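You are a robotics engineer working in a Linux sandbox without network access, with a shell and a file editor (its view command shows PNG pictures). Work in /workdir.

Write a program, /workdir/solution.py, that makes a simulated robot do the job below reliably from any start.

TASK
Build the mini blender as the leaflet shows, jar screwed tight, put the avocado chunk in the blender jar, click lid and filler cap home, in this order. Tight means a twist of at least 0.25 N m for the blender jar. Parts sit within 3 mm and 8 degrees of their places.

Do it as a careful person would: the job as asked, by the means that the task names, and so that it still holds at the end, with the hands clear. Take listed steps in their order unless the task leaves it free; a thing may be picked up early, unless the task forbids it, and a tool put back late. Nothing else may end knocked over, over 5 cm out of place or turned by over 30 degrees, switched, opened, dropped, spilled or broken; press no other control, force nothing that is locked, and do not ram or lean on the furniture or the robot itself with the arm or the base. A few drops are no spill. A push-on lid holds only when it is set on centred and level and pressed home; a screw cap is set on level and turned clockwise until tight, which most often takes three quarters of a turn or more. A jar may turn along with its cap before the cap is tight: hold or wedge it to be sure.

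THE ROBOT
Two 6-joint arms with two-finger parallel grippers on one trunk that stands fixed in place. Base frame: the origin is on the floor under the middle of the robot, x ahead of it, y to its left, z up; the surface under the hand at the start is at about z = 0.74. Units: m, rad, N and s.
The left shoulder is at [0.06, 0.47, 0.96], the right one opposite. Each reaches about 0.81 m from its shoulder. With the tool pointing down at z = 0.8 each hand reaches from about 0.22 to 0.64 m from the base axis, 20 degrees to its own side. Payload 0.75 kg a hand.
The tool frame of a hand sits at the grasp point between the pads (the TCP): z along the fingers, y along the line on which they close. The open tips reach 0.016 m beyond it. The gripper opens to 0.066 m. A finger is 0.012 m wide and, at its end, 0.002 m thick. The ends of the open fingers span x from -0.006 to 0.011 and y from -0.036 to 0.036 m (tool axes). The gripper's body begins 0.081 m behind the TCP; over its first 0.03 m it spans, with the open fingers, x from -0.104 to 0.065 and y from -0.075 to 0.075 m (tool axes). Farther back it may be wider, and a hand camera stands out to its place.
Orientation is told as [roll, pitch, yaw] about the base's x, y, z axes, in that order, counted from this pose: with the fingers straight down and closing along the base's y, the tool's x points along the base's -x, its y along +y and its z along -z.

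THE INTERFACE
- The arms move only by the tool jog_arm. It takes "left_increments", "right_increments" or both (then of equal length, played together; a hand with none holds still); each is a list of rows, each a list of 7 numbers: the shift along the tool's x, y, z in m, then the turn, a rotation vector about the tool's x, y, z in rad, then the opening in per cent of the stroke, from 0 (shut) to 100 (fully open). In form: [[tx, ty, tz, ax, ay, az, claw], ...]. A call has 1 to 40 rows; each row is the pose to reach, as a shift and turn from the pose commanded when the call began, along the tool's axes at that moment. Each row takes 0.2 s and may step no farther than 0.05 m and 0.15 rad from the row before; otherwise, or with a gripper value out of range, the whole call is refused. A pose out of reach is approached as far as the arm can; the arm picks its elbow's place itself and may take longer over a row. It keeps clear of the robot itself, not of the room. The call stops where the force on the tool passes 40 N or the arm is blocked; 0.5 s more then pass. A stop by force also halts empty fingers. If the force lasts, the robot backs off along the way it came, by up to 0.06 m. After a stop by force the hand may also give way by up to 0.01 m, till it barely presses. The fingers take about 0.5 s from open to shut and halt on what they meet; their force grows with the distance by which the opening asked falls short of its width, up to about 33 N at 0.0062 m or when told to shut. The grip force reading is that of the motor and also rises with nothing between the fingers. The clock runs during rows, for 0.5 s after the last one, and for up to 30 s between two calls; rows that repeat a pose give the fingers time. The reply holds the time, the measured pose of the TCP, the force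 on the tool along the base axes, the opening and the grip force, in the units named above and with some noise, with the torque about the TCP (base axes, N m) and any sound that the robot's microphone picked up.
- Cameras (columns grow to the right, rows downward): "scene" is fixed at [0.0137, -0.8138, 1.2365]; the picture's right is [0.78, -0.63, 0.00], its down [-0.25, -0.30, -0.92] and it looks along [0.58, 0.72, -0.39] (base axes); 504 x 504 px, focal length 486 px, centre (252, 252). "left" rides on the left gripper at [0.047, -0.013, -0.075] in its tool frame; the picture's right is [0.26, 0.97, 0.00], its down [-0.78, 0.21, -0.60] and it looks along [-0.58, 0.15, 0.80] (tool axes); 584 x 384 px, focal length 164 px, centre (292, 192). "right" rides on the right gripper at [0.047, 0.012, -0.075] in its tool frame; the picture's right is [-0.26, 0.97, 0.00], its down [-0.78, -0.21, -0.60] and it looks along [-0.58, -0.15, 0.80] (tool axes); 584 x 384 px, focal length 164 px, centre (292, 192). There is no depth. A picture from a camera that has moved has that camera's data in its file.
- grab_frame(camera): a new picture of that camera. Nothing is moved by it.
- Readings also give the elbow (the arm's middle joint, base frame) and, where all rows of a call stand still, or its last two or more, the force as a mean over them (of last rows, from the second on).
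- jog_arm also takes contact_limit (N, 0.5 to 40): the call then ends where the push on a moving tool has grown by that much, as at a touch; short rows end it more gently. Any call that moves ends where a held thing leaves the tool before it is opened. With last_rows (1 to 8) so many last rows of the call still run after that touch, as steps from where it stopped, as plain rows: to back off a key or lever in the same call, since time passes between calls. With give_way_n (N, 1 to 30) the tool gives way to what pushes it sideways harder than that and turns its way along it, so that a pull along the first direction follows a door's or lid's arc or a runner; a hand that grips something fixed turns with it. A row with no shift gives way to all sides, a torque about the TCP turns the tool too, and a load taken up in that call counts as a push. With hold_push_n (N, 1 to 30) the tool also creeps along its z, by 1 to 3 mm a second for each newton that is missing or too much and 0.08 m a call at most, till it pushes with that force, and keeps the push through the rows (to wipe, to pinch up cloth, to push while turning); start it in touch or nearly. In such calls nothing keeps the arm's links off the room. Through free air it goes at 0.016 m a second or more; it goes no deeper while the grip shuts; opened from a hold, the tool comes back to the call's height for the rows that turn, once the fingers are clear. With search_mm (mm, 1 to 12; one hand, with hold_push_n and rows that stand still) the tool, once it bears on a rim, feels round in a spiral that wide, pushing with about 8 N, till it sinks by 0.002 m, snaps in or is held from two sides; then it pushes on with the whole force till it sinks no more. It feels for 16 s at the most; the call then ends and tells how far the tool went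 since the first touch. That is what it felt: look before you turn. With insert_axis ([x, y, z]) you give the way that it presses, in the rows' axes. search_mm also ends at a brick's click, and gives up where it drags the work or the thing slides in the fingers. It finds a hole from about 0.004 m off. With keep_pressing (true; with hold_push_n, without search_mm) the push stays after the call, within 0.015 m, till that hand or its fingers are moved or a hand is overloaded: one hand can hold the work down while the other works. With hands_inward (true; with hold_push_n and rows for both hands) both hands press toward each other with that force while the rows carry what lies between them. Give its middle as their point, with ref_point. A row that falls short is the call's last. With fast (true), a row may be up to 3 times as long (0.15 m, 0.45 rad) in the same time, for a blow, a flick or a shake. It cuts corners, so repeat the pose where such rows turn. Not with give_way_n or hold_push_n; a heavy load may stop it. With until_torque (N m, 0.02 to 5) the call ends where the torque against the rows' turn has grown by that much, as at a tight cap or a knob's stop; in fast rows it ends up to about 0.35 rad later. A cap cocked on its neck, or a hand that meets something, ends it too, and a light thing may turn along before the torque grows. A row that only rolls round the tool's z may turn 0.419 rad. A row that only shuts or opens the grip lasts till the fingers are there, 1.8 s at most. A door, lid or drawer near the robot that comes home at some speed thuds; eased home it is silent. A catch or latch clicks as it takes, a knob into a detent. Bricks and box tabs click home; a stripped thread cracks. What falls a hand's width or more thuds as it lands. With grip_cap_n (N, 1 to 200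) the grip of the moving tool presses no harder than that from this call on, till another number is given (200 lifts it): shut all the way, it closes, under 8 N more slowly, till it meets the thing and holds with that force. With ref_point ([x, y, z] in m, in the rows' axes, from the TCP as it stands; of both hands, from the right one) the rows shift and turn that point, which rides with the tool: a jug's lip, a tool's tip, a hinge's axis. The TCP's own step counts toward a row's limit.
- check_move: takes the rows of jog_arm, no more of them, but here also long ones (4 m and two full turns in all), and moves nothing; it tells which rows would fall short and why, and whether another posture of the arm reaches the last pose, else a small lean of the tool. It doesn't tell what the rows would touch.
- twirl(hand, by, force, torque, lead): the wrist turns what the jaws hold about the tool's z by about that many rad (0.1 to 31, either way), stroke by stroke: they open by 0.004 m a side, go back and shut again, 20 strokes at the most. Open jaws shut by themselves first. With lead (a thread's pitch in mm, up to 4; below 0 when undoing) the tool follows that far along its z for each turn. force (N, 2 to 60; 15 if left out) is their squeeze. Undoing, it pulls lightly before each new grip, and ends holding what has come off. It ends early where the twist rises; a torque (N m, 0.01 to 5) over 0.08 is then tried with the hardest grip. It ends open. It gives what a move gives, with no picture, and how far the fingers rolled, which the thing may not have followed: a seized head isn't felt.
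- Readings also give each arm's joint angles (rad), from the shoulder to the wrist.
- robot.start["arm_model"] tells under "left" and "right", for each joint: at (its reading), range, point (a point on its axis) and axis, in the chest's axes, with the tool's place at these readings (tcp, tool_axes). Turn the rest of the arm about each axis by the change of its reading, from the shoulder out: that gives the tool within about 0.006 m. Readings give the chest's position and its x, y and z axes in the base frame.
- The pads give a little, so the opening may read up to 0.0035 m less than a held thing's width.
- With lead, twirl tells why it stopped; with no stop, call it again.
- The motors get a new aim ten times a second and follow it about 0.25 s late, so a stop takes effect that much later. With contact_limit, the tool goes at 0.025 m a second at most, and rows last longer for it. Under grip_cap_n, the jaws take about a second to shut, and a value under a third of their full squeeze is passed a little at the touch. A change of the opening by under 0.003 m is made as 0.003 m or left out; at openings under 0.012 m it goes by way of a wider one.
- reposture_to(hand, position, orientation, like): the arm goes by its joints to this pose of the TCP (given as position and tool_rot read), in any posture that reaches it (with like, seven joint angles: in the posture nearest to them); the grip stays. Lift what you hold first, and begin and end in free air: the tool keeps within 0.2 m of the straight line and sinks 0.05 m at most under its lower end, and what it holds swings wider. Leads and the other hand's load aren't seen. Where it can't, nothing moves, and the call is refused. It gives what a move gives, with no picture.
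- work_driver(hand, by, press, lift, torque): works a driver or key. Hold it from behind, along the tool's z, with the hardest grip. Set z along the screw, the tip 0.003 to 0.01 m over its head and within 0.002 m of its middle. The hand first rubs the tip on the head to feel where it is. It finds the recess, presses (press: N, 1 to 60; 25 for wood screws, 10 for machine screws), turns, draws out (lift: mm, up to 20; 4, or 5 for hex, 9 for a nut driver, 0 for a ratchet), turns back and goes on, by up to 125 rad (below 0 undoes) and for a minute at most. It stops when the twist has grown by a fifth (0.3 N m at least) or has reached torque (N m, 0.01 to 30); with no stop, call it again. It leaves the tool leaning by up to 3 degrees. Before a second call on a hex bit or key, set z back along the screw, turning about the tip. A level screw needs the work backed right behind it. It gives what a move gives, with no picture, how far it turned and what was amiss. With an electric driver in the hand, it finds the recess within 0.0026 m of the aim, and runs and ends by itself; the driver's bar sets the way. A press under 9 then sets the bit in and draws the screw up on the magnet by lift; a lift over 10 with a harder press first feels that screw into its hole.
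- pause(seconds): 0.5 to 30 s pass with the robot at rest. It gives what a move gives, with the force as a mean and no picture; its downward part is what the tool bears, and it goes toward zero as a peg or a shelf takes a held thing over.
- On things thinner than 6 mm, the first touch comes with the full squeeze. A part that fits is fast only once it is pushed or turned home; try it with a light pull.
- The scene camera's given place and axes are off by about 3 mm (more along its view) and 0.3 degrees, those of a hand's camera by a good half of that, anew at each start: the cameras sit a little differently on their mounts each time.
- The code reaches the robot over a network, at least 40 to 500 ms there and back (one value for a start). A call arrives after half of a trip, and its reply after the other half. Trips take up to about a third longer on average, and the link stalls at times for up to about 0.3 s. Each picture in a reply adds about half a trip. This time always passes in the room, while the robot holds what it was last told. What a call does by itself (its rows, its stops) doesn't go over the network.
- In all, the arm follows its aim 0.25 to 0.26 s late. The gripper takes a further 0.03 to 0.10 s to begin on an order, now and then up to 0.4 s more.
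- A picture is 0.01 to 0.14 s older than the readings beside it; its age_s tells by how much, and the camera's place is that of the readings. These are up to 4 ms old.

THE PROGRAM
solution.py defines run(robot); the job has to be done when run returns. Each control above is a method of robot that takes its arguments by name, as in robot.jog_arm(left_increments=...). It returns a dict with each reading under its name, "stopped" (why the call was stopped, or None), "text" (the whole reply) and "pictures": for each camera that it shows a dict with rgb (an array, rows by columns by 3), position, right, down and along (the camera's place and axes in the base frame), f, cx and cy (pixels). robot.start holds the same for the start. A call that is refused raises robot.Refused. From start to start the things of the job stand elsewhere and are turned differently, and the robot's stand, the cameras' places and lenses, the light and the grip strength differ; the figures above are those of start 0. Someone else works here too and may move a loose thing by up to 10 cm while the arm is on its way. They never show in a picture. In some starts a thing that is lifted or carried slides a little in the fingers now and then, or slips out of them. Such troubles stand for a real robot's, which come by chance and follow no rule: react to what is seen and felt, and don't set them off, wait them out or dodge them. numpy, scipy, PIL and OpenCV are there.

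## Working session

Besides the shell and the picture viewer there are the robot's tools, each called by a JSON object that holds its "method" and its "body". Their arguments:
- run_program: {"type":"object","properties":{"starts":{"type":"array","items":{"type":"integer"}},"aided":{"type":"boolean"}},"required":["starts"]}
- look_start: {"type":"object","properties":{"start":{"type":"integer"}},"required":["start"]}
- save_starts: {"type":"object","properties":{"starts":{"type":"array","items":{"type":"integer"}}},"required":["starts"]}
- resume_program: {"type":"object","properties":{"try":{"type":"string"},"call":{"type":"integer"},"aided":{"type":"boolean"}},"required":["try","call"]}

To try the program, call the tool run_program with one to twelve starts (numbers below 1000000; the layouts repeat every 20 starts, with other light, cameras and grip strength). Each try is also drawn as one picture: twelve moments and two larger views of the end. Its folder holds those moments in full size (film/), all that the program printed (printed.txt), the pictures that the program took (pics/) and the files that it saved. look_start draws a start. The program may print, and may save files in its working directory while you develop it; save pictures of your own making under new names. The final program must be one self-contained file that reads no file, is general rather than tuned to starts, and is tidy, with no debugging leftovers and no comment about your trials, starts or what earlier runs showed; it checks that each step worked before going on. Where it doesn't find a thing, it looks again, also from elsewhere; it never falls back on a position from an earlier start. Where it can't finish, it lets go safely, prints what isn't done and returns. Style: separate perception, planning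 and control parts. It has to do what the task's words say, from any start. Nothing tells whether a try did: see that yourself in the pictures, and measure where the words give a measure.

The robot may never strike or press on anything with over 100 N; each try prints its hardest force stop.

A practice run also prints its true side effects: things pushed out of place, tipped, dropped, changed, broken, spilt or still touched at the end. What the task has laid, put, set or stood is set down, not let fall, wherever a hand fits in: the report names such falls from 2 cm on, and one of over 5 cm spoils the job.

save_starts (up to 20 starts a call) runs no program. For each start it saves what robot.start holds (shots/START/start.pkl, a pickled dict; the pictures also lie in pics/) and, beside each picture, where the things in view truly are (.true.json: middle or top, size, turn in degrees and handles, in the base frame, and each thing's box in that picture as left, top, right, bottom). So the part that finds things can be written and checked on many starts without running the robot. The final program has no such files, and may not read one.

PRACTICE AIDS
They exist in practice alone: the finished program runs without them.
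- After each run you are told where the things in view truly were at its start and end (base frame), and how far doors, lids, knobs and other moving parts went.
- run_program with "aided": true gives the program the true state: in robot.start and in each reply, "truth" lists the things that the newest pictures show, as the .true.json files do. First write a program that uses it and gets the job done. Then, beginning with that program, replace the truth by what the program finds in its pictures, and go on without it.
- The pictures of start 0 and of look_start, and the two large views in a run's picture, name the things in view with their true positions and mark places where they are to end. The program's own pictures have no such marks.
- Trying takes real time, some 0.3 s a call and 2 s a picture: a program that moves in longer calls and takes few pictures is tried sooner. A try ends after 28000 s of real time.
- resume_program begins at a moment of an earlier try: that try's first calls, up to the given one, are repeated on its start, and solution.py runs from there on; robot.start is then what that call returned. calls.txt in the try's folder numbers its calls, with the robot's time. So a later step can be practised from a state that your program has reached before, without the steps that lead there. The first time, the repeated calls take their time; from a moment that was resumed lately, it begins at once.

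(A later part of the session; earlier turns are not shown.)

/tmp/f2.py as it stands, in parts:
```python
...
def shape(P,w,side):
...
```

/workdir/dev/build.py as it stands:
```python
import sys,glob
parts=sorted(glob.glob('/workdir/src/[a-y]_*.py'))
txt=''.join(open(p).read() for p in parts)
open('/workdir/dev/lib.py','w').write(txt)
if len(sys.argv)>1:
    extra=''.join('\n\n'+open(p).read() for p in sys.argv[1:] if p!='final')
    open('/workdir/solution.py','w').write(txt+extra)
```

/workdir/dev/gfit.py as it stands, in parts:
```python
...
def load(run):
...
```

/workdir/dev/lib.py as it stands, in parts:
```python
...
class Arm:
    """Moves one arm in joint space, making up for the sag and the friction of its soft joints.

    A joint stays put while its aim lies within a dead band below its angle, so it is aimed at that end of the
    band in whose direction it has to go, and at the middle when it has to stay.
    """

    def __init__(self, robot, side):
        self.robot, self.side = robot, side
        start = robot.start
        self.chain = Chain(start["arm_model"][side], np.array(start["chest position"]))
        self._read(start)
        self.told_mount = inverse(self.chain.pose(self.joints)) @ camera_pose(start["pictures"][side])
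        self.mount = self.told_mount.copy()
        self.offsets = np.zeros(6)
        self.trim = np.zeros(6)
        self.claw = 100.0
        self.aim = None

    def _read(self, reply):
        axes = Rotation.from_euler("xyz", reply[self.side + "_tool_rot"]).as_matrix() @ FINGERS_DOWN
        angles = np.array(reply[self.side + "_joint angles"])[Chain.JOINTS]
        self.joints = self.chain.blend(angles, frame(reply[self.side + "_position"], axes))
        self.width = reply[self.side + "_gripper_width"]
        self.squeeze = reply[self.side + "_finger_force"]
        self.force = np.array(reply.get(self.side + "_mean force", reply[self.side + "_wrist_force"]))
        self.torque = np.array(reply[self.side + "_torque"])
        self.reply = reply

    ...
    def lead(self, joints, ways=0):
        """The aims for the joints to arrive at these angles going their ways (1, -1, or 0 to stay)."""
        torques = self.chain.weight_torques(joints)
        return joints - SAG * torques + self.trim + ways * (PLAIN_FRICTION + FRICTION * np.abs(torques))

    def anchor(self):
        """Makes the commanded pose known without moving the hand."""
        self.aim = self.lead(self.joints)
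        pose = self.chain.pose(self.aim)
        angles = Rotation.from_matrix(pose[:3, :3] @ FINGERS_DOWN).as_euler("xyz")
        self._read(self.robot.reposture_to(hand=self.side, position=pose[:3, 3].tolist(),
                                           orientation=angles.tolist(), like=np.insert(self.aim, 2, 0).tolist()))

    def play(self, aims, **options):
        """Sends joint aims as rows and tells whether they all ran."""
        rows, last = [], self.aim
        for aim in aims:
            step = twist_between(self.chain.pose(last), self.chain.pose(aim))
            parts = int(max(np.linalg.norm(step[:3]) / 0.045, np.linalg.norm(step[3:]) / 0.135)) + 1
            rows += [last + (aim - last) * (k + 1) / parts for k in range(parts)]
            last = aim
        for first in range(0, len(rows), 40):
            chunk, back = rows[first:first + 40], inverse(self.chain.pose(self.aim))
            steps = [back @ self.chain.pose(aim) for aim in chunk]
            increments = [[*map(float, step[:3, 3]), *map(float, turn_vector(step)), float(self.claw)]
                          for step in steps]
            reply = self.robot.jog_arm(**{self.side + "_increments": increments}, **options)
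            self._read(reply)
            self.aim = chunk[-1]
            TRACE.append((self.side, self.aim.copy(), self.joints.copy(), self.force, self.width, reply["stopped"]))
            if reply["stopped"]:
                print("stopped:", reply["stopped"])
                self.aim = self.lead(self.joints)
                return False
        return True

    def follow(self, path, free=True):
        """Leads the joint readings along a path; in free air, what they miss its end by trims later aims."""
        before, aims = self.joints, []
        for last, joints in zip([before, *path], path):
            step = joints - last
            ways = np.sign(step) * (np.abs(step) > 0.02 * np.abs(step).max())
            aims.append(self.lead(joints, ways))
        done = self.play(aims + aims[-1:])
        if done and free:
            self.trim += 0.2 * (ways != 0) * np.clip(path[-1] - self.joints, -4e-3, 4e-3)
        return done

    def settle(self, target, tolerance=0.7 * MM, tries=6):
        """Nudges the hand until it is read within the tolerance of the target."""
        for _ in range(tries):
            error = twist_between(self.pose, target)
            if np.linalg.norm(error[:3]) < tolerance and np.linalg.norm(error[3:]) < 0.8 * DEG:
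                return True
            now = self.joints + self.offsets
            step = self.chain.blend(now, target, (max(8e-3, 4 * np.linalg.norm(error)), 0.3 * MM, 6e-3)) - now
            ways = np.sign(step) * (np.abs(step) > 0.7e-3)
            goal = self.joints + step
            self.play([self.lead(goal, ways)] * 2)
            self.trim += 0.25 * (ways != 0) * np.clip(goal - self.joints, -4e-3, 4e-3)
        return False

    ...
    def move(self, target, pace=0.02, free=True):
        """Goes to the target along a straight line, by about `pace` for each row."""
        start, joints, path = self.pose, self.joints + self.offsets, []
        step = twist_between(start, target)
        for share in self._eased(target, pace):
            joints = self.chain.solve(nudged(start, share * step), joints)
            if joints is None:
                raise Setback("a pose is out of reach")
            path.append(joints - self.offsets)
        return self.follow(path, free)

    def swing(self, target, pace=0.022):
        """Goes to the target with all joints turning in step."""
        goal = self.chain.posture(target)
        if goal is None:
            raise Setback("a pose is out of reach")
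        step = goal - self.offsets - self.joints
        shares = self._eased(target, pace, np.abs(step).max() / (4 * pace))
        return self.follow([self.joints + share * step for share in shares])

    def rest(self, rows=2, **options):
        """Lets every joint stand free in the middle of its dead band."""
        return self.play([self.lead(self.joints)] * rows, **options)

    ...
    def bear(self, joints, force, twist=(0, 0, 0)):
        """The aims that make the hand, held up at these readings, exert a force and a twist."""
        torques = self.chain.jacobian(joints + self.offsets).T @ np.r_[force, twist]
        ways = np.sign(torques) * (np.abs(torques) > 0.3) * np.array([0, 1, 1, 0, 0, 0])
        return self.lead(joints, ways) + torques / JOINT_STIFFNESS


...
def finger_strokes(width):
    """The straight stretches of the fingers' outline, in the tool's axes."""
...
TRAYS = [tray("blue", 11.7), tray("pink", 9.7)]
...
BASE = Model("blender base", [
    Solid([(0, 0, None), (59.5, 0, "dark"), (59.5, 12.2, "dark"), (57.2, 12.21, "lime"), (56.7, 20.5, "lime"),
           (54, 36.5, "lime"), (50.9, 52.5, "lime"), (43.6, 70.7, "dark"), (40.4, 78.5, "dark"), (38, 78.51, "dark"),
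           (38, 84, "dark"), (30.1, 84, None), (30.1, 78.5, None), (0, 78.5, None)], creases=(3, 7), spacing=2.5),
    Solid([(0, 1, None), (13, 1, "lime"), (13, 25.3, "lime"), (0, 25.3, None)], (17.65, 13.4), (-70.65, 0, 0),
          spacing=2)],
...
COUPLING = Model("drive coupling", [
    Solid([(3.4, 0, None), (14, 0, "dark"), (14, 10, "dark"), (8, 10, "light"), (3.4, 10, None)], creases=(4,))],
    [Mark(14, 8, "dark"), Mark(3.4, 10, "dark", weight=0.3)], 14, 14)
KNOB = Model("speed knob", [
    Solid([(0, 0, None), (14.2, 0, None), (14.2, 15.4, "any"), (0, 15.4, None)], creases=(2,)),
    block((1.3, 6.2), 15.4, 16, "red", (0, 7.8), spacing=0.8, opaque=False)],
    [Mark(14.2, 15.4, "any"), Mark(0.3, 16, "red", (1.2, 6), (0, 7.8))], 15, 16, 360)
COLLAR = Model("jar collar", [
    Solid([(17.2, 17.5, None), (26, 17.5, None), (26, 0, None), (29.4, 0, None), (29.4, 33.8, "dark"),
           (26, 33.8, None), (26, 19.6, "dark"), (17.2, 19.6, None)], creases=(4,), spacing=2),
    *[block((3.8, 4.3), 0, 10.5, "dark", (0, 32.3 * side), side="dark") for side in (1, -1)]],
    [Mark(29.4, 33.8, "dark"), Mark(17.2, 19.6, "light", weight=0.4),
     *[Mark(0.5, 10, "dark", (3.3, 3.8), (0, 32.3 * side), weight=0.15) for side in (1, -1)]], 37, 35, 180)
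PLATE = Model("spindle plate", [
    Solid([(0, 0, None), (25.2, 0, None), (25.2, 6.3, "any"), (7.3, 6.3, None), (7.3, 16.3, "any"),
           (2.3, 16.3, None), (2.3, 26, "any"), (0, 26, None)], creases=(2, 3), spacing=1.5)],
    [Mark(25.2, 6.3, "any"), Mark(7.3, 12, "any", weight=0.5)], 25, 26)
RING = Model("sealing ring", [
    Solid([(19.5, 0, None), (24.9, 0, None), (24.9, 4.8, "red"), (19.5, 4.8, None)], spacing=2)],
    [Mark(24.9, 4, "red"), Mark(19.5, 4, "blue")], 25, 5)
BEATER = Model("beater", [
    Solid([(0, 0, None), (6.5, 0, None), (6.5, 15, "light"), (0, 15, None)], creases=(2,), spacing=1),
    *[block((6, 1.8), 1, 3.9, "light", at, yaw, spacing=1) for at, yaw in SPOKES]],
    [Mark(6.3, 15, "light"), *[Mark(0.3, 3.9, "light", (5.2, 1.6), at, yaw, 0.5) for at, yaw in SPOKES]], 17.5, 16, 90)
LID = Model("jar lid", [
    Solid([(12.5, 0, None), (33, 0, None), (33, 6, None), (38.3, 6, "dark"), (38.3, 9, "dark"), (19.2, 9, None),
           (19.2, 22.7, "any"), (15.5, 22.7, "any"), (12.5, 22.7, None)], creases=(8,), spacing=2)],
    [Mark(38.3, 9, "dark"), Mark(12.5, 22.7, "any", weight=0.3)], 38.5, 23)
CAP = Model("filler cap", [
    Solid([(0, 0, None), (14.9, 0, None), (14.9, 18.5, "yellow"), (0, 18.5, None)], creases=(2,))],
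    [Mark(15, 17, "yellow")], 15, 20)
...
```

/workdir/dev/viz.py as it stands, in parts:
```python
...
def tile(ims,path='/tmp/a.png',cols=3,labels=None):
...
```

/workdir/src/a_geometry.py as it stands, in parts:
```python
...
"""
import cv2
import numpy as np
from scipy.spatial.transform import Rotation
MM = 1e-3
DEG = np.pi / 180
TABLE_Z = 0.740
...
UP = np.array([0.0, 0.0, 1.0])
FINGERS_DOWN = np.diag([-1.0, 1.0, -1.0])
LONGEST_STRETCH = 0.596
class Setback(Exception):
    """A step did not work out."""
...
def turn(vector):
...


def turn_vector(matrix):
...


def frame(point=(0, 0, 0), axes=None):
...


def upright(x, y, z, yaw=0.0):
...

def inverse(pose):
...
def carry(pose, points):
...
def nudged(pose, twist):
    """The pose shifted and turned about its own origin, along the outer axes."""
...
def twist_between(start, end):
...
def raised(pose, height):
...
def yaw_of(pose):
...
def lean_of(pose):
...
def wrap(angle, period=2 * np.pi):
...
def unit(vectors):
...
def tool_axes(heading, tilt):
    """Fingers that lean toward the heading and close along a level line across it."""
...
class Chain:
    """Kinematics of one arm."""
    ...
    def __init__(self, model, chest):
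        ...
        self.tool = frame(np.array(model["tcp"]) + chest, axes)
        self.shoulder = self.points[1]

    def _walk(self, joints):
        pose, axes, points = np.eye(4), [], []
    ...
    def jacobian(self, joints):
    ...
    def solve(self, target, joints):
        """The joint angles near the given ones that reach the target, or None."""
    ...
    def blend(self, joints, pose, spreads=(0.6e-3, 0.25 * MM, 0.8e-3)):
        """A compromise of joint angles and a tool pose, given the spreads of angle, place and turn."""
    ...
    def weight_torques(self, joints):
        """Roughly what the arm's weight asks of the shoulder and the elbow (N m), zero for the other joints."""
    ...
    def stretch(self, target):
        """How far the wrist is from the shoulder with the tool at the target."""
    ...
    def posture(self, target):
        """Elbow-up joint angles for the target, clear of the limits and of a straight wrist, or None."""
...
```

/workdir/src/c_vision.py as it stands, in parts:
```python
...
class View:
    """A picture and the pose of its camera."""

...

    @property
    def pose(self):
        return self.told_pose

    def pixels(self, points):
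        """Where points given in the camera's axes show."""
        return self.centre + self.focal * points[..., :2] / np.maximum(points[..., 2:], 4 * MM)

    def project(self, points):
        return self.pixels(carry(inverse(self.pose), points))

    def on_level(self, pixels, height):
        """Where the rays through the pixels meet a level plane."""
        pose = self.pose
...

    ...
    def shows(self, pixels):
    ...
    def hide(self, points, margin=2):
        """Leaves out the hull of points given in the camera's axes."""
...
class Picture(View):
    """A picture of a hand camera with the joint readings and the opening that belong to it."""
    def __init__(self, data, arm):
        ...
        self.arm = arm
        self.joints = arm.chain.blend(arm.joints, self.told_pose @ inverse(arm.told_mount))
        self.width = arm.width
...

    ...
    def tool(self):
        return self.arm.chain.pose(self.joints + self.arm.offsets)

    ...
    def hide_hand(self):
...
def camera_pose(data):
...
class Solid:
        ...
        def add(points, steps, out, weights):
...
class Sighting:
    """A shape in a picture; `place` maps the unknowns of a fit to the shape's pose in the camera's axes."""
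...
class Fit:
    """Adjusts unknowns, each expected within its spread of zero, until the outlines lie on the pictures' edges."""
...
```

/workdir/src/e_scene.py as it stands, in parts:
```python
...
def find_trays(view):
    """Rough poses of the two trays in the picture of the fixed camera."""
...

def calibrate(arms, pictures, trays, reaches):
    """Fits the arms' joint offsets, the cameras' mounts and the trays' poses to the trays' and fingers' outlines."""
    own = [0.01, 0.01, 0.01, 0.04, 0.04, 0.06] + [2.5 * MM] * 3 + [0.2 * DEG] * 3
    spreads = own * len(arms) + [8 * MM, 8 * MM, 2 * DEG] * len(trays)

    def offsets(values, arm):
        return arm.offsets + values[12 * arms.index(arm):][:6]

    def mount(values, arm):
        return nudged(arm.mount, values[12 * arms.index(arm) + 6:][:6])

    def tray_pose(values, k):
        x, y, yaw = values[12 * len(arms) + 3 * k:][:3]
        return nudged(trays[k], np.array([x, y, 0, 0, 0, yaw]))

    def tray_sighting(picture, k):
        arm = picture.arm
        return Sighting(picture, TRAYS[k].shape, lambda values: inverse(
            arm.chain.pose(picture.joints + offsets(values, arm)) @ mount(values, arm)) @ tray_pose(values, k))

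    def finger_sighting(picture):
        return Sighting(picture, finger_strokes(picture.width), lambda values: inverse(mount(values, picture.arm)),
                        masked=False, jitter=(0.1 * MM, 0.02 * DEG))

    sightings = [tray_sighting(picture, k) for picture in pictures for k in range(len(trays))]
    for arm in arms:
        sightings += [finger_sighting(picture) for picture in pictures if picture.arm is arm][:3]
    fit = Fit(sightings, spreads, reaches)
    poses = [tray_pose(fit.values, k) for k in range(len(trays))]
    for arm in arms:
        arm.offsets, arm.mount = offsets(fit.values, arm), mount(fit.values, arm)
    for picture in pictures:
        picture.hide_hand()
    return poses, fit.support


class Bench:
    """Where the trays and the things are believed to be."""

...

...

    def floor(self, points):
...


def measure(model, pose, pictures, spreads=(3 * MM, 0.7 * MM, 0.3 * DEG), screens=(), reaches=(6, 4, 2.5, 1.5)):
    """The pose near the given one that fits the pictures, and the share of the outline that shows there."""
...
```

```bash
cd /workdir; python3 - <<'E'
s=open('src/a_geometry.py').read()
s=s.replace("import cv2\n","import copy\n\nimport cv2\n",1)
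s=s.replace('''        self.shoulder = self.points[1]

''','''
    @property
    def shoulder(self):
        return self.points[1]

    def adjusted(self, stand, offsets):
        """The chain on a displaced stand, with offsets added to its joint readings."""
        chain = copy.copy(self)
        chain.home, chain.tool = self.home - offsets, stand @ self.tool
        chain.points, chain.axes = carry(stand, self.points), self.axes @ stand[:3, :3].T
        return chain

''')
open('src/a_geometry.py','w').write(s)

s=open('src/c_vision.py').read()
s=s.replace("self.joints = arm.chain.blend(","self.joints = arm.told.blend(").replace("self.arm.chain.pose(self.joints + self.arm.offsets)","self.arm.chain.pose(self.joints)")
open('src/c_vision.py','w').write(s)

s=open('src/e_scene.py').read()
a=s.index('def calibrate'); b=s.index('class Bench')
s=s[:a]+'''def calibrate(arms, pictures, trays, reaches):
    """Fits joint offsets, camera mounts, the robot's stand and the trays' poses to the trays' and fingers' outlines."""
    own = [0.01, 0.008, 0.008, 0.04, 0.04, 0.06] + [2.5 * MM] * 3 + [0.2 * DEG] * 3
    spreads = own * len(arms) + [8 * MM, 8 * MM, 2 * DEG] * len(trays) + [4 * MM, 0.5 * DEG, 0.5 * DEG]

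    def chain(values, arm):
        stand = frame(values[-3] * UP) @ nudged(frame(SHOULDER_HEIGHT * UP), np.r_[0, 0, 0, values[-2:], 0])
        return arm.chain.adjusted(raised(stand, 0) @ frame(-SHOULDER_HEIGHT * UP), values[12 * arms.index(arm):][:6])

    def mount(values, arm):
        return nudged(arm.mount, values[12 * arms.index(arm) + 6:][:6])

    def tray_pose(values, k):
        x, y, yaw = values[12 * len(arms) + 3 * k:][:3]
        return nudged(trays[k], np.array([x, y, 0, 0, 0, yaw]))

    def tray_sighting(picture, k):
        return Sighting(picture, TRAYS[k].shape, lambda values: inverse(
            chain(values, picture.arm).pose(picture.joints) @ mount(values, picture.arm)) @ tray_pose(values, k))

    def finger_sighting(picture):
        return Sighting(picture, finger_strokes(picture.width), lambda values: inverse(mount(values, picture.arm)),
                        masked=False, jitter=(0.1 * MM, 0.02 * DEG))

    sightings = [tray_sighting(picture, k) for picture in pictures for k in range(len(trays))]
    for arm in arms:
        sightings += [finger_sighting(picture) for picture in pictures if picture.arm is arm][:3]
    fit = Fit(sightings, spreads, reaches)
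    poses = [tray_pose(fit.values, k) for k in range(len(trays))]
    for arm in arms:
        arm.chain, arm.mount = chain(fit.values, arm), mount(fit.values, arm)
    for picture in pictures:
        picture.hide_hand()
    return poses, fit.support


'''.replace('''        stand = frame(values[-3] * UP) @ nudged(frame(SHOULDER_HEIGHT * UP), np.r_[0, 0, 0, values[-2:], 0])
        return arm.chain.adjusted(raised(stand, 0) @ frame(-SHOULDER_HEIGHT * UP), values[12 * arms.index(arm):][:6])
''','''        stand = nudged(frame(TABLE_Z * UP), np.r_[0, 0, values[-3:], 0]) @ frame(-TABLE_Z * UP)
        return arm.chain.adjusted(stand, values[12 * arms.index(arm):][:6])
''').replace("[4 * MM, 0.5 * DEG, 0.5 * DEG]","[5 * MM, 0.6 * DEG, 0.6 * DEG]")+s[b:]
s+='''

def measure_held(model, grip, picture, spreads=(1.5 * MM, 2 * DEG), reaches=(6, 4, 2.5, 1.5)):
    """The pose of a held thing in the tool's axes, near the given one, and the share of its outline that shows."""
    shift, swing = spreads
    view = inverse(picture.arm.mount)
    sighting = Sighting(picture, model.shape, lambda values: view @ nudged(grip, values), jitter=(0.1 * MM, 0.02 * DEG))
    fit = Fit([sighting], (shift, shift, shift, swing / 2, swing, swing), reaches)
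    return nudged(grip, fit.values), fit.support
'''
open('src/e_scene.py','w').write(s)
E
cat > src/b_control.py <<'E'


# ======================================================================================
# Control
# ======================================================================================

STROKE = 0.066
JOINT_STIFFNESS = np.array([45.0, 280.0, 260.0, 15.0, 80.0, 10.0])  # N m per rad
SAG = 2.45e-3  # rad per N m of the arm's weight
FRICTION = 1.85e-3  # rad per N m of the arm's weight
PLAIN_FRICTION = np.array([2.0, 0.0, 0.0, 1.5, 2.5, 2.5]) * 1e-3  # rad


class Arm:
    """Moves one arm in joint space, making up for the sag and the friction of its soft joints.

    `told` is the chain by which the robot reads and takes poses, `chain` the calibrated one. A joint stays put
    while its aim lies within a dead band below its angle, so it is aimed at that end of the band in whose
    direction it has to go, and at the middle when it has to stay.
    """

    def __init__(self, robot, side):
        self.robot, self.side = robot, side
        start = robot.start
        self.told = self.chain = Chain(start["arm_model"][side], np.array(start["chest position"]))
        self._read(start)
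        self.told_mount = self.mount = inverse(self.pose) @ camera_pose(start["pictures"][side])
        self.trim = np.zeros(6)
        self.claw = 100.0
        self.aim = None

    def _read(self, reply):
        axes = Rotation.from_euler("xyz", reply[self.side + "_tool_rot"]).as_matrix() @ FINGERS_DOWN
        angles = np.array(reply[self.side + "_joint angles"])[Chain.JOINTS]
        self.joints = self.told.blend(angles, frame(reply[self.side + "_position"], axes))
        self.width = reply[self.side + "_gripper_width"]
        self.squeeze = reply[self.side + "_finger_force"]
        self.force = np.array(reply.get(self.side + "_mean force", reply[self.side + "_wrist_force"]))
        self.torque = np.array(reply[self.side + "_torque"])
        self.reply = reply

    @property
    def pose(self):
        return self.chain.pose(self.joints)

    def look(self):
        return Picture(self.robot.grab_frame(camera=self.side)["pictures"][self.side], self)

    def lead(self, joints, ways=0):
        """The aims for the joints to arrive at these angles going their ways (1, -1, or 0 to stay)."""
        torques = self.told.weight_torques(joints)
        return joints - SAG * torques + self.trim + ways * (PLAIN_FRICTION + FRICTION * np.abs(torques))

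    def anchor(self):
        """Makes the commanded pose known without moving the hand."""
        self.aim = self.lead(self.joints)
        pose = self.told.pose(self.aim)
        angles = Rotation.from_matrix(pose[:3, :3] @ FINGERS_DOWN).as_euler("xyz")
        self._read(self.robot.reposture_to(hand=self.side, position=pose[:3, 3].tolist(),
                                           orientation=angles.tolist(), like=np.insert(self.aim, 2, 0).tolist()))

    def play(self, aims, **options):
        """Sends joint aims as rows and tells whether they all ran."""
        rows, last = [], self.aim
        for aim in aims:
            step = twist_between(self.told.pose(last), self.told.pose(aim))
            parts = int(max(np.linalg.norm(step[:3]) / 0.045, np.linalg.norm(step[3:]) / 0.135)) + 1
            rows += [last + (aim - last) * (k + 1) / parts for k in range(parts)]
            last = aim
        for first in range(0, len(rows), 40):
            chunk, back = rows[first:first + 40], inverse(self.told.pose(self.aim))
            steps = [back @ self.told.pose(aim) for aim in chunk]
            increments = [[*map(float, step[:3, 3]), *map(float, turn_vector(step)), float(self.claw)]
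                          for step in steps]
            self._read(self.robot.jog_arm(**{self.side + "_increments": increments}, **options))
            self.aim = chunk[-1]
            if self.reply["stopped"]:
                self.aim = self.lead(self.joints)
                return False
        return True

    def follow(self, path, free=True):
        """Leads the joint readings along a path; in free air, what they miss its end by trims later aims."""
        aims = []
        for last, joints in zip([self.joints, *path], path):
            step = joints - last
            ways = np.sign(step) * (np.abs(step) > 0.02 * np.abs(step).max())
            aims.append(self.lead(joints, ways))
        done = self.play(aims + aims[-1:])
        if done and free:
            self.trim += 0.2 * (ways != 0) * np.clip(path[-1] - self.joints, -4e-3, 4e-3)
        return done

    def settle(self, target, tolerance=0.7 * MM, tries=6):
        """Nudges the hand until it is read within the tolerance of the target."""
        for _ in range(tries):
            error = twist_between(self.pose, target)
            if np.linalg.norm(error[:3]) < tolerance and np.linalg.norm(error[3:]) < 0.8 * DEG:
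                return True
            goal = self.chain.blend(self.joints, target, (max(8e-3, 4 * np.linalg.norm(error)), 0.3 * MM, 6e-3))
            ways = np.sign(goal - self.joints) * (np.abs(goal - self.joints) > 0.7e-3)
            self.play([self.lead(goal, ways)] * 2)
            self.trim += 0.25 * (ways != 0) * np.clip(goal - self.joints, -4e-3, 4e-3)
        return False

    def _eased(self, target, pace, least=0):
        step = twist_between(self.pose, target)
        count = int(max(np.linalg.norm(step[:3]) / pace, np.linalg.norm(step[3:]) / (4 * pace), least)) + 2
        return (1 - np.cos(np.pi * np.arange(1, count + 1) / count)) / 2

    def path(self, poses):
        path = [self.joints]
        for pose in poses:
            path.append(self.chain.solve(pose, path[-1]))
            if path[-1] is None:
                raise Setback("a pose is out of reach")
        return path[1:]

    def move(self, target, pace=0.02, free=True):
        """Goes to the target along a straight line, by about `pace` for each row."""
        start, step = self.pose, twist_between(self.pose, target)
        return self.follow(self.path([nudged(start, share * step) for share in self._eased(target, pace)]), free)

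    def swing(self, target, pace=0.022):
        """Goes to the target with all joints turning in step."""
        goal = self.chain.posture(target)
        if goal is None:
            raise Setback("a pose is out of reach")
        step = goal - self.joints
        shares = self._eased(target, pace, np.abs(step).max() / (4 * pace))
        return self.follow([self.joints + share * step for share in shares])

    def aloft(self, pose, height):
        """The pose raised to at least that height, and drawn toward the shoulder as far as the reach demands."""
        pose = raised(pose, max(0.0, height - pose[2, 3]))
        inward = unit((self.chain.shoulder - pose[:3, 3]) * (1, 1, 0))
        for _ in range(60):
            if self.chain.stretch(pose) < LONGEST_STRETCH - 2 * MM:
                break
            pose[:3, 3] += 3 * MM * inward
        return pose

    def travel(self, target, height):
        """Goes up to the height, across, and down to the target."""
        if self.pose[2, 3] < height - 5 * MM:
            self.move(self.aloft(self.pose, height))
        above = self.aloft(target, height)
        self.swing(above)
        if not np.allclose(above, target):
            self.move(target)

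    def rest(self, rows=2, **options):
        """Lets every joint stand free in the middle of its dead band."""
        return self.play([self.lead(self.joints)] * rows, **options)

    def set_fingers(self, width, squeeze=200):
        self.claw = float(np.clip(100 * width / STROKE, 0, 100))
        self.play([self.aim] * (6 if squeeze < 200 else 3), grip_cap_n=squeeze)

    def bear(self, joints, force, twist=(0, 0, 0)):
        """The aims that make the hand, held up at these readings, exert a force and a twist."""
        torques = self.chain.jacobian(joints).T @ np.r_[force, twist]
        ways = np.sign(torques) * (np.abs(torques) > 0.3) * np.array([0, 1, 1, 0, 0, 0])
        return self.lead(joints, ways) + torques / JOINT_STIFFNESS
E
cat > src/f_plan.py <<'E'


# ======================================================================================
# Planning: grasps and room for the hand
# ======================================================================================

TIP = np.array([2.9, 0.0, 16.0]) * MM  # the middle of the fingertips, in the tool's axes


def hand_pose(tip, heading, tilt):
    axes = tool_axes(heading, tilt)
    return frame(tip - axes @ TIP, axes)


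def hand_points(width):
    """Points spread over the fingers, the camera and the gripper's body, in the tool's axes."""
    shares = np.linspace(0, 1, 7)[:, None]
    edges = [((7.7, 2, 16), (25, 36, -50)), ((-1.8, 2, 16), (-26, 22, -52))]
    finger = np.vstack([np.add(start, shares * np.subtract(end, start)) for start, end in edges])
    finger = finger * MM + (0, width / 2, 0)
    body = np.reshape(np.meshgrid(np.linspace(-104, 65, 9), np.linspace(-75, 75, 8), (-81, -115, -150)), (3, -1)).T
    camera = np.reshape(np.meshgrid((35, 55, 75), (-35, 0, 35), (-66, -90)), (3, -1)).T
    return np.vstack([finger, finger * (1, -1, 1), body * MM, camera * MM])


def room(pose, points, posts):
    """The least distance between points that ride on the pose and upright posts (x, y, radius, top)."""
    points, posts = carry(pose, points), np.reshape(posts, (-1, 4))
    aside = np.linalg.norm(points[:, None, :2] - posts[:, :2], axis=2) - posts[:, 2]
    return np.maximum(aside, points[:, 2:] - posts[:, 3]).min(initial=1.0)


def bearing(arm, point):
    """The heading from the arm's shoulder to a point."""
    return np.arctan2(point[1] - arm.chain.shoulder[1], point[0] - arm.chain.shoulder[0])


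def merit(arm, pose, points, posts, hover=40 * MM):
    """How well a pose suits the arm: room for the hand, reach to spare, and a wrist near the middle of its roll."""
    spare = LONGEST_STRETCH - max(arm.chain.stretch(pose), arm.chain.stretch(raised(pose, hover)))
    roll = abs(wrap(yaw_of(pose @ frame(axes=FINGERS_DOWN)) - bearing(arm, pose[:3, 3])))
    if spare < 3 * MM or roll > 160 * DEG:
        return -np.inf
    return min(room(pose, points, posts) / (10 * MM), 1.0) * 4 + min(spare / (15 * MM), 1.0) - 0.3 * roll


def outstretched(arm, point, roll=0.0, tilt=0.0):
    """The pose at the point, rolled about the fingers, that leans outward no more than the reach demands."""
    for lean in np.arange(tilt, 60 * DEG, 5 * DEG):
        pose = frame(point, tool_axes(bearing(arm, point), lean) @ turn((0, 0, -roll)))
        if arm.chain.stretch(pose) < LONGEST_STRETCH - 8 * MM and arm.chain.posture(pose) is not None:
            return pose
    return None
E
cat > dev/x_common.py <<'E'
import pickle, time
np.set_printoptions(precision=1,suppress=True,linewidth=200)
NAMES={'drive coupling':COUPLING,'speed knob':KNOB,'jar collar':COLLAR,'spindle plate':PLATE,'sealing ring':RING,'blunt beater':BEATER,'jar lid':LID,'filler cap':CAP,'mini blender base':BASE}
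LOG=dict(pics=[],calls=[]); TRUTH={}; TAG=['']
def truth_of(rep): return {t['name']:t for t in rep.get('truth',[]) if 'centre' in t}
class Proxy:
    Refused=None
    def __init__(s,robot,start=None,n=0): s._r=robot; s.start=start or robot.start; s.n=n; s.Refused=robot.Refused; TRUTH.update(truth_of(robot.start))
    def __getattr__(s,k):
        f=getattr(s._r,k)
        def g(**kw):
            s.n+=1; rep=f(**kw); TRUTH.update(truth_of(rep))
            LOG['calls'].append((s.n,TAG[0],k,kw,{a:b for a,b in rep.items() if a not in('pictures','truth')}))
            if rep.get('stopped'): print('  [%d] stopped: %s'%(s.n,str(rep['stopped'])[:150]))
            snd=[l for l in rep['text'].split('\n') if 'sound' in l.lower() or 'heard' in l.lower()]
            if snd: print('  [%d] %s'%(s.n,snd[0][:100]))
            s.last=rep; return rep
        return g
def arm_state(a): return dict(chain=dict(a.chain.__dict__),mount=a.mount,trim=a.trim.copy(),aim=a.aim,claw=a.claw,reply={k:v for k,v in a.reply.items() if k not in('pictures','truth')})
def set_state(a,s):
    a.chain=copy.copy(a.chain); a.chain.__dict__.update(s['chain']); a.mount=s['mount']; a.trim=s['trim']; a.aim=s['aim']; a.claw=s['claw']; a._read(s['reply'])
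_look=Arm.look
def look(a):
    p=_look(a); d=dict(a.robot.last['pictures'][a.side]); d['rgb']=np.asarray(d['rgb'],np.uint8)
    p.truth=truth_of(a.robot.last); p.index=len(LOG['pics']); LOG['pics'].append(dict(n=a.robot.n,tag=TAG[0],side=a.side,data=d,arm=arm_state(a),truth=p.truth)); return p
Arm.look=look
def dump(robot):
    LOG['start']=robot.start; pickle.dump(LOG,open('log.pkl','wb'))
def checkpoint(name,robot,arms,bench,**extra):
    pickle.dump(dict(n=robot.n,start=robot.start,arms=[arm_state(a) for a in arms],trays=bench.trays,poses={m.name:p for m,p in bench.poses.items()},extra=extra),open('cp_%s.pkl'%name,'wb')); print('CP',name,robot.n)
def restore(robot,path):
    c=pickle.load(open('/workdir/runs/'+path,'rb')); robot=Proxy(robot,c['start'],c['n']); arms=[Arm(robot,h) for h in('left','right')]
    for a,s in zip(arms,c['arms']): set_state(a,s)
    M={m.name:m for m in globals().values() if isinstance(m,Model)}
    bench=Bench(c['trays']); bench.poses={M[k]:p for k,p in c['poses'].items()}
    return robot,arms,bench,c['extra']
def show(T): return '%s yaw %.1f lean %.1f'%(1000*T[:3,3],yaw_of(T)/DEG,lean_of(T)/DEG)
def err(a,T): e=twist_between(T,a.pose); return '%s %s'%(1000*e[:3],e[3:]/DEG)
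E
cat > dev/x_mech.py <<'E'
def park(a): a.travel(frame(a.chain.shoulder+(0.27,0,0.02),tool_axes(0,0)),0.97)
SURVEY=[((0.04,0,0.19),0,0),((0.07,0.05,0.16),50,15),((-0.02,-0.1,0.2),-60,0),((-0.08,0,0.16),100,0),((0.07,0,0.16),-110,10),((-0.1,0.03,0.2),0,30),((-0.05,0.08,0.16),150,0)]
def survey(robot):
    arms=[Arm(robot,h) for h in('left','right')]; TAG[0]='survey'
    trays=find_trays(View(robot.start['pictures']['scene']))
    pics=[Picture(robot.start['pictures'][a.side],a) for a in arms]
    for a in arms: a.anchor()
    park(arms[1])
    for a,tray,sg in zip(arms,trays,(1,-1)):
        for d,roll,tilt in SURVEY:
            P=outstretched(a,tray[:3,3]+np.multiply(d,(1,sg,1)),sg*roll*DEG,tilt*DEG)
            if P is not None: a.swing(P); pics.append(a.look())
        park(a)
    trays,s=calibrate(arms,pics,trays,(40,30,20,12,8)); trays,s=calibrate(arms,pics,trays,(6,4,2.5,1.5))
    bench=Bench(trays); shift=trays[0][:2,3]-TRUTH['blue drying tray']['centre'][:2]; print('cal %.2f'%s,len(pics),shift*1000,[1000*(a.chain.shoulder-a.told.shoulder) for a in arms][0])
    for n,m in NAMES.items():
        t=TRUTH[n]; bench.poses[m]=upright(*(shift+t['centre'][:2]+np.array([0.021*(m is BASE),0])),bench.floor(t['centre']),(t['yaw']+90)*DEG)
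    return arms,bench
def posts(bench,but):
    return [(*p[:2,3],m.radius,p[2,3]+m.height) for m,p in bench.poses.items() if m not in but]
def relook(a,bench,m,hide=None,**kw):
    p=a.look()
    if hide is not None: p.hide(carry(inverse(a.mount),hide))
    P,s=measure(m,bench.poses[m],[p],**kw); print('  see',m.name,'%.2f'%s,1000*twist_between(bench.poses[m],P)[:3],'%.1f'%(wrap(yaw_of(P)-yaw_of(bench.poses[m]))/DEG),'lean %.1f'%(lean_of(P)/DEG)); bench.poses[m]=P; return p
def drag(arms,bench):
    TAG[0]='drag'; B=bench.poses[BASE]; a=arms[0] if B[1,3]>0 else arms[1]
    def grip(tilt): B=bench.poses[BASE]; return hand_pose(carry(B,(-0.080,0,0.008)),yaw_of(B),tilt)
    tilt=next(t for t in np.arange(15,60,5)*DEG if a.chain.stretch(raised(grip(t),0.06))<0.588)
    a.travel(raised(grip(tilt),0.07),0.9); relook(a,bench,BASE,reaches=(12,8,4,2,1.5))
    a.move(raised(grip(tilt),0.03)); a.move(grip(tilt),0.01); a.settle(grip(tilt),1.5*MM); a.set_fingers(0); print('width',a.width,a.squeeze)
    B=bench.poses[BASE]; goal=upright(bench.trays[0][0,3]-0.135+0.06,B[1,3]+np.clip(0.06-B[1,3],0,0.03),B[2,3]); held=inverse(a.pose)@B
    T=goal@inverse(held); a.move(T,0.008,free=False); print('drag err',err(a,T),a.force)
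    a.rest(); bench.poses[BASE]=a.pose@held; a.set_fingers(STROKE); a.move(raised(a.pose,0.07)); relook(a,bench,BASE); print(TRUTH['mini blender base'])
    if a is arms[1]: park(a)
def choose(a,bench,m,goal,tipz,width,offset=0.0):
    S=bench.poses[m]; pts=hand_points(width); po=posts(bench,[m]); pg=posts(bench,[m,BASE]); best=(-np.inf,)
    turns=np.arange(0,2*np.pi-0.01,m.period if m in(KNOB,COLLAR) else 15*DEG)
    for tilt in np.arange(0,61,5)*DEG:
        if best[0]>10-tilt/DEG*0.1: break
        for h in bearing(a,S[:3,3])+np.arange(-150,151,15)*DEG:
            P=hand_pose(S[:3,3]+(tipz+4.7*MM*np.sin(tilt))*UP+offset*np.array([-np.sin(h),np.cos(h),0]),h,tilt); v=merit(a,P,pts,po)
            if v==-np.inf: continue
            G=inverse(S)@P; w,t=max((merit(a,goal@upright(0,0,0,t)@G,pts,pg),t) for t in turns)
            if v+w-tilt/DEG*0.1>best[0]: best=(v+w-tilt/DEG*0.1,P,t,h,tilt)
    print('grasp',m.name,'merit %.1f heading %.0f tilt %.0f turn %.0f'%(best[0],best[3]/DEG,best[4]/DEG,best[2]/DEG)); return best[1],best[2]
def pick(a,bench,m,goal,tipz,width,close=0,squeeze=200,offset=0.0,high=0.9):
    TAG[0]='pick '+m.name; P,t=choose(a,bench,m,goal,tipz,width,offset); S=bench.poses[m]; 
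    if a.claw<99: a.set_fingers(STROKE)
    up=max(0.035,m.height-tipz+0.02)
    a.travel(raised(P,up),high); relook(a,bench,m,reaches=(12,8,4,2,1.5)); S1=bench.poses[m]
    P=frame(P[:3,3]+S1[:3,3]-S[:3,3],P[:3,:3])
    if width<STROKE: a.set_fingers(width)
    a.move(raised(P,0.006),0.01); a.settle(raised(P,0.006),1.0*MM); a.move(P,0.004); ok=a.settle(P,1.0*MM,3); print('  at grasp',err(a,P),ok)
    a.set_fingers(close,squeeze); grip=inverse(a.pose)@S1; print('  width %.1f squeeze %.1f'%(a.width*1000,a.squeeze))
    a.move(raised(a.pose,0.04),0.01); g2,s=measure_held(m,grip,a.look()); e=twist_between(grip,g2); print('  held %.2f'%s,1000*e[:3],e[3:]/DEG,'at',1000*g2[:3,3])
    return g2,t
def corners(m,grip): return carry(grip,np.vstack([s.corners() for s in m.shape]))
def hover(a,bench,m,grip,seat,t,gap,high=0.92):
    TAG[0]='hover '+m.name
    def target():
        B=bench.poses[BASE]; return upright(*B[:3,3],yaw_of(B))@seat@upright(0,0,0,t)@inverse(grip)
    a.travel(raised(target(),gap+0.02),high); relook(a,bench,BASE,hide=corners(m,grip))
    a.move(raised(target(),gap),0.008); a.settle(raised(target(),gap)); relook(a,bench,BASE,hide=corners(m,grip),spreads=(1*MM,0.5*MM,0.3*DEG),reaches=(3,2,1.5))
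    ok=a.settle(raised(target(),gap)); print('  hover',err(a,raised(target(),gap)),ok); return target()
def where(a,bench,grip): return show(inverse(bench.poses[BASE])@a.pose@grip)
E
cat > dev/x3.py <<'E'
def run(robot):
    robot=Proxy(robot)
    try:
        arms,bench=survey(robot); checkpoint('survey',robot,arms,bench)
        drag(arms,bench); checkpoint('drag',robot,arms,bench); a=arms[0]
        seat=upright(0,0,0.0785)
        grip,t=pick(a,bench,COUPLING,bench.poses[BASE]@seat,3*MM,0.05)
        T=hover(a,bench,COUPLING,grip,seat,t,0.012); checkpoint('hover',robot,arms,bench,grip=grip,T=T)
        TAG[0]='press'
        for z in (8,5,3,1,-1):
            a.move(raised(T,z*MM),0.003,free=False); print(z,where(a,bench,grip),a.force)
        q=a.joints.copy()
        for f in (5,10,15,20,25,30):
            a.play([a.bear(q,(0,0,-f))]*3); print(f,where(a,bench,grip),a.force); q=a.joints.copy()
        print(a.reply['text']); a.look()
        a.rest(); a.set_fingers(0.04); a.move(raised(a.pose,0.03)); a.look(); print(TRUTH['drive coupling'],TRUTH['mini blender base'])
    finally: dump(robot)
E
python3 dev/build.py dev/x_common.py dev/x_mech.py dev/x3.py; python3 -c "import solution"
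```

```text
(no output)
```

{"method": "run_program", "body": {"starts": [0], "aided": true}}

```text
start 0: the program ran to its end; ended at 204 s after 88 calls; force stops 0; side effects: none; picture: runs/013_start0/film.png
truly, at the start (base frame, m): jar collar middle [0.45, 0.147, 0.762], turned -30.0 degrees; spindle plate middle [0.545, 0.252, 0.758], turned -70.0 degrees; sealing ring middle [0.537, 0.145, 0.748], turned -90.0 degrees; drive coupling middle [0.37, 0.137, 0.751], turned -90.0 degrees; speed knob middle [0.456, 0.352, 0.748], turned -93.0 degrees; blunt beater middle [0.516, 0.349, 0.748], turned -112.0 degrees; blender jar middle [0.491, -0.255, 0.799], turned -91.0 degrees; avocado chunk middle [0.357, -0.167, 0.757], turned 114.0 degrees; blender jar top [0.491, -0.27, 0.759], turned 89.0 degrees; jar lid middle [0.396, -0.274, 0.755], turned -91.0 degrees; filler cap middle [0.316, -0.283, 0.754], turned -91.0 degrees; pink drying tray middle [0.416, -0.224, 0.746], turned -91.0 degrees; blue drying tray middle [0.455, 0.197, 0.747], turned -90.0 degrees; mini blender base middle [0.495, -0.028, 0.782], turned -90.0 degrees; yellow t-shirt middle [0.671, 0.233, 0.772], its own corners (two of the hem, then the upper outer ends) [[0.751, 0.237, 0.741], [0.679, 0.229, 0.741], [0.623, 0.331, 0.741], [0.727, 0.156, 0.741]], the middle of its top edge [0.588, 0.256, 0.746], 21% lying open
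truly, at the end (base frame, m): jar collar middle [0.45, 0.147, 0.762], turned -30.0 degrees; sealing ring middle [0.537, 0.145, 0.748], turned -90.0 degrees; drive coupling middle [0.406, -0.018, 0.821], turned -118.0 degrees; speed knob middle [0.456, 0.352, 0.748], turned -93.0 degrees; blender jar middle [0.491, -0.255, 0.799], turned -91.0 degrees; avocado chunk middle [0.357, -0.167, 0.757], turned 114.0 degrees; blender jar top [0.491, -0.27, 0.759], turned 89.0 degrees; jar lid middle [0.396, -0.274, 0.755], turned -91.0 degrees; filler cap middle [0.316, -0.283, 0.754], turned -91.0 degrees; mini blender base middle [0.386, -0.016, 0.782], turned -95.0 degrees; pink drying tray middle [0.416, -0.224, 0.746], turned -91.0 degrees; blue drying tray middle [0.455, 0.197, 0.747], turned -90.0 degrees; yellow t-shirt middle [0.671, 0.233, 0.771], its own corners (two of the hem, then the upper outer ends) [[0.751, 0.237, 0.741], [0.679, 0.229, 0.741], [0.623, 0.331, 0.741], [0.727, 0.156, 0.741]], the middle of its top edge [0.588, 0.256, 0.746], 21% lying open; hair towel middle [0.652, -0.511, 0.761], its own corners [[0.728, -0.435, 0.743], [0.66, -0.492, 0.743], [0.513, -0.457, 0.778], [0.616, -0.634, 0.746]], 28% lying open; brush cushion middle [0.533, -0.747, 0.746], turned -5.0 degrees
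3.4
drag err [ 26.7 -15.5   0.8] [ 0.2 -0.3 -4.4] [ 7.3  1.7 -4.2]
  see blender base 0.76 [ 3.1 -1.7 -1. ] -1.1 lean 0.2
{'name': 'mini blender base', 'centre': [0.387, -0.018, 0.782], 'size': [0.12, 0.162, 0.084], 'yaw': -95.0, 'tilt': 0, 'foot_top_z': [0.74, 0.824]}
CP drag 50
grasp drive coupling merit 8.9 heading -32 tilt 10 turn 345
  see drive coupling 0.96 [0.5 0.1 0.5] 0.0 lean 0.0
  at grasp [ 0.3  0.  -0.1] [ 0.1 -0.1 -0.1] True
  width 22.6 squeeze 31.7
  held 0.71 [-0.5  0.5  0.8] [ 0.   0.8 -0. ] at [ 3.5  0.3 20.4]
  see blender base 0.76 [0.1 2.  1.2] 0.2 lean 0.1
  see blender base 0.82 [-0.1 -0.3  0.1] -0.1 lean 0.2
  hover [ 0.  -0.2  0.3] [-0.1 -0.1 -0. ] True
CP hover 72
8 [-0.4 -0.  84.8] yaw -15.0 lean 0.2 [-0.1 -1.1  1.7]
5 [-0.3 -0.1 82.5] yaw -15.0 lean 0.2 [-0.4 -0.7  1.8]
3 [-0.6  0.6 81.9] yaw -15.0 lean 0.3 [ 4.4 -6.4 -1.4]
1 [-0.2 -0.  80.1] yaw -14.9 lean 0.2 [-0.1  0.8  4.9]
-1 [ 0.5 -0.2 79. ] yaw -15.0 lean 0.3 [-5.9  8.9  3.6]
5 [ 0.5  0.2 78.6] yaw -15.0 lean 0.4 [ 0.9 -1.2  7.2]
10 [ 0.8  0.1 78. ] yaw -15.0 lean 0.4 [-0.5  0.  13.8]
15 [ 0.6 -0.1 76.4] yaw -15.0 lean 0.3 [ 2.7 -3.9 19.8]
20 [ 0.7 -0.1 76.5] yaw -15.0 lean 0.3 [ 0.8 -1.  21.8]
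25 [ 0.7  0.3 75.5] yaw -14.9 lean 0.3 [ 2.3 -3.6 24.8]
30 [ 0.1  0.7 73.1] yaw -15.0 lean 0.5 [ 2.5 -4.3 26.5]
time_s: 199.3
left_position: [0.4077, -0.0158, 0.8325]
left_tool_rot: [-0.003, -0.173, -0.976]
left_wrist_force: [3.5, -6.1, 27.5]
left_mean force: [2.53, -4.32, 26.46]
left_torque: [-0.01, -0.06, 0.02]
left_gripper_width: 0.0264
left_finger_force: 33.0
left_joint angles: [0.946, 0.897, 0.0, 0.913, 0.009, 1.161, -0.033]
left_elbow: [0.2189, 0.2499, 1.1]
right_position: [0.3312, -0.467, 0.9824]
right_tool_rot: [0.025, -0.019, -0.023]
right_wrist_force: [0.5, -0.1, 0.0]
right_mean force: [0.04, 0.06, -0.27]
right_torque: [-0.01, -0.03, -0.02]
right_gripper_width: 0.0658
right_finger_force: 0.1
right_joint angles: [-0.007, -0.264, 0.0, 2.115, 0.026, 1.272, 0.007]
right_elbow: [0.0392, -0.4701, 1.265]
left joints allow a turn about the tool's z of: [2.967, -2.967]
chest position: [-0.0004, -0.0001, 0.9599]
chest axes: [[1.0, 0.0, 0.0002], [0.0, 1.0, 0.0001], [-0.0002, -0.0001, 1.0]]
{'name': 'drive coupling', 'centre': [0.406, -0.018, 0.821], 'size': [0.028, 0.027, 0.014], 'yaw': -118.0, 'tilt': 9, 'foot_top_z': [0.812, 0.831]} {'name': 'mini blender base', 'centre': [0.386, -0.016, 0.782], 'size': [0.12, 0.162, 0.084], 'yaw': -95.0, 'tilt': 0, 'foot_top_z': [0.74, 0.824]}
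```

```bash
cd /workdir; head -20 runs/013_start0/printed.txt; tail -3 runs/013_start0/calls.txt | cut -c1-200; cat > dev/logs.py <<'E'
import sys; sys.path.insert(0,'/workdir/dev')
from lib import *; from viz import *
import pickle,glob,copy
np.set_printoptions(precision=1,suppress=True,linewidth=220)
class R: pass
def rundir(r):
    r=str(r); return sorted(glob.glob('/workdir/runs/'+(r if '_' in r else r.zfill(3)+'_*')))[0]
def load(run):
    L=pickle.load(open(rundir(run)+'/log.pkl','rb')); r=R(); r.start=L['start']; A={h:Arm(r,h) for h in('left','right')}; pics=[]
    for i,e in enumerate(L['pics']):
        a=copy.copy(A[e['side']]); s=e['arm']; a.chain=copy.copy(a.chain); a.chain.__dict__.update(s['chain']); a.mount=s['mount']; a._read(s['reply'])
        p=Picture(e['data'],a); p.tag=e['tag']; p.n=e['n']; p.truth=e['truth']; p.index=i; p.raw=e['data']['rgb']; pics.append(p)
    return L,pics
def crop(p,box=(172,92,412,292),size=480,gamma=0.6):
    im=(255*(p.raw/255.)**gamma).astype(np.uint8)[box[1]:box[3],box[0]:box[2]]; k=size/im.shape[1]
    return cv2.resize(im,None,fx=k,fy=k,interpolation=cv2.INTER_CUBIC)
if __name__=='__main__':
    L,pics=load(sys.argv[1])
    if len(sys.argv)==2: print([(p.index,p.n,p.tag) for p in pics if p.tag!='survey'])
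    else:
        idx=[int(i) for i in sys.argv[2].split(',')]; box=eval(sys.argv[3]) if len(sys.argv)>3 else (172,112,412,322)
        tile([crop(pics[i],box,500 if len(idx)>4 else 700) for i in idx],cols=3 if len(idx)>4 else 2,labels=['%d %s'%(pics[i].index,pics[i].tag) for i in idx])
E
python3 dev/logs.py 13; python3 dev/logs.py 13 -6,-5,-4,-3,-2,-1
```

```text
cal 0.91 16 [ 1.2 -1.8] [ 1.4 -0.4  2.3]
CP survey 37
  see blender base 0.76 [-1.7 -1.3 -2.3] -0.3 lean 0.1
width 0.0538 33.4
drag err [ 26.7 -15.5   0.8] [ 0.2 -0.3 -4.4] [ 7.3  1.7 -4.2]
  see blender base 0.76 [ 3.1 -1.7 -1. ] -1.1 lean 0.2
{'name': 'mini blender base', 'centre': [0.387, -0.018, 0.782], 'size': [0.12, 0.162, 0.084], 'yaw': -95.0, 'tilt': 0, 'foot_top_z': [0.74, 0.824]}
CP drag 50
grasp drive coupling merit 8.9 heading -32 tilt 10 turn 345
  see drive coupling 0.96 [0.5 0.1 0.5] 0.0 lean 0.0
  at grasp [ 0.3  0.  -0.1] [ 0.1 -0.1 -0.1] True
  width 22.6 squeeze 31.7
  held 0.71 [-0.5  0.5  0.8] [ 0.   0.8 -0. ] at [ 3.5  0.3 20.4]
  see blender base 0.76 [0.1 2.  1.2] 0.2 lean 0.1
  see blender base 0.82 [-0.1 -0.3  0.1] -0.1 lean 0.2
  hover [ 0.  -0.2  0.3] [-0.1 -0.1 -0. ] True
CP hover 72
8 [-0.4 -0.  84.8] yaw -15.0 lean 0.2 [-0.1 -1.1  1.7]
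5 [-0.3 -0.1 82.5] yaw -15.0 lean 0.2 [-0.4 -0.7  1.8]
3 [-0.6  0.6 81.9] yaw -15.0 lean 0.3 [ 4.4 -6.4 -1.4]
86 202.4 s jog_arm
87 203.9 s jog_arm
88 204.1 s grab_frame
[(14, 40, 'drag'), (15, 48, 'drag'), (16, 53, 'pick drive coupling'), (17, 61, 'pick drive coupling'), (18, 65, 'hover drive coupling'), (19, 72, 'hover drive coupling'), (20, 84, 'press'), (21, 88, 'press')]
```

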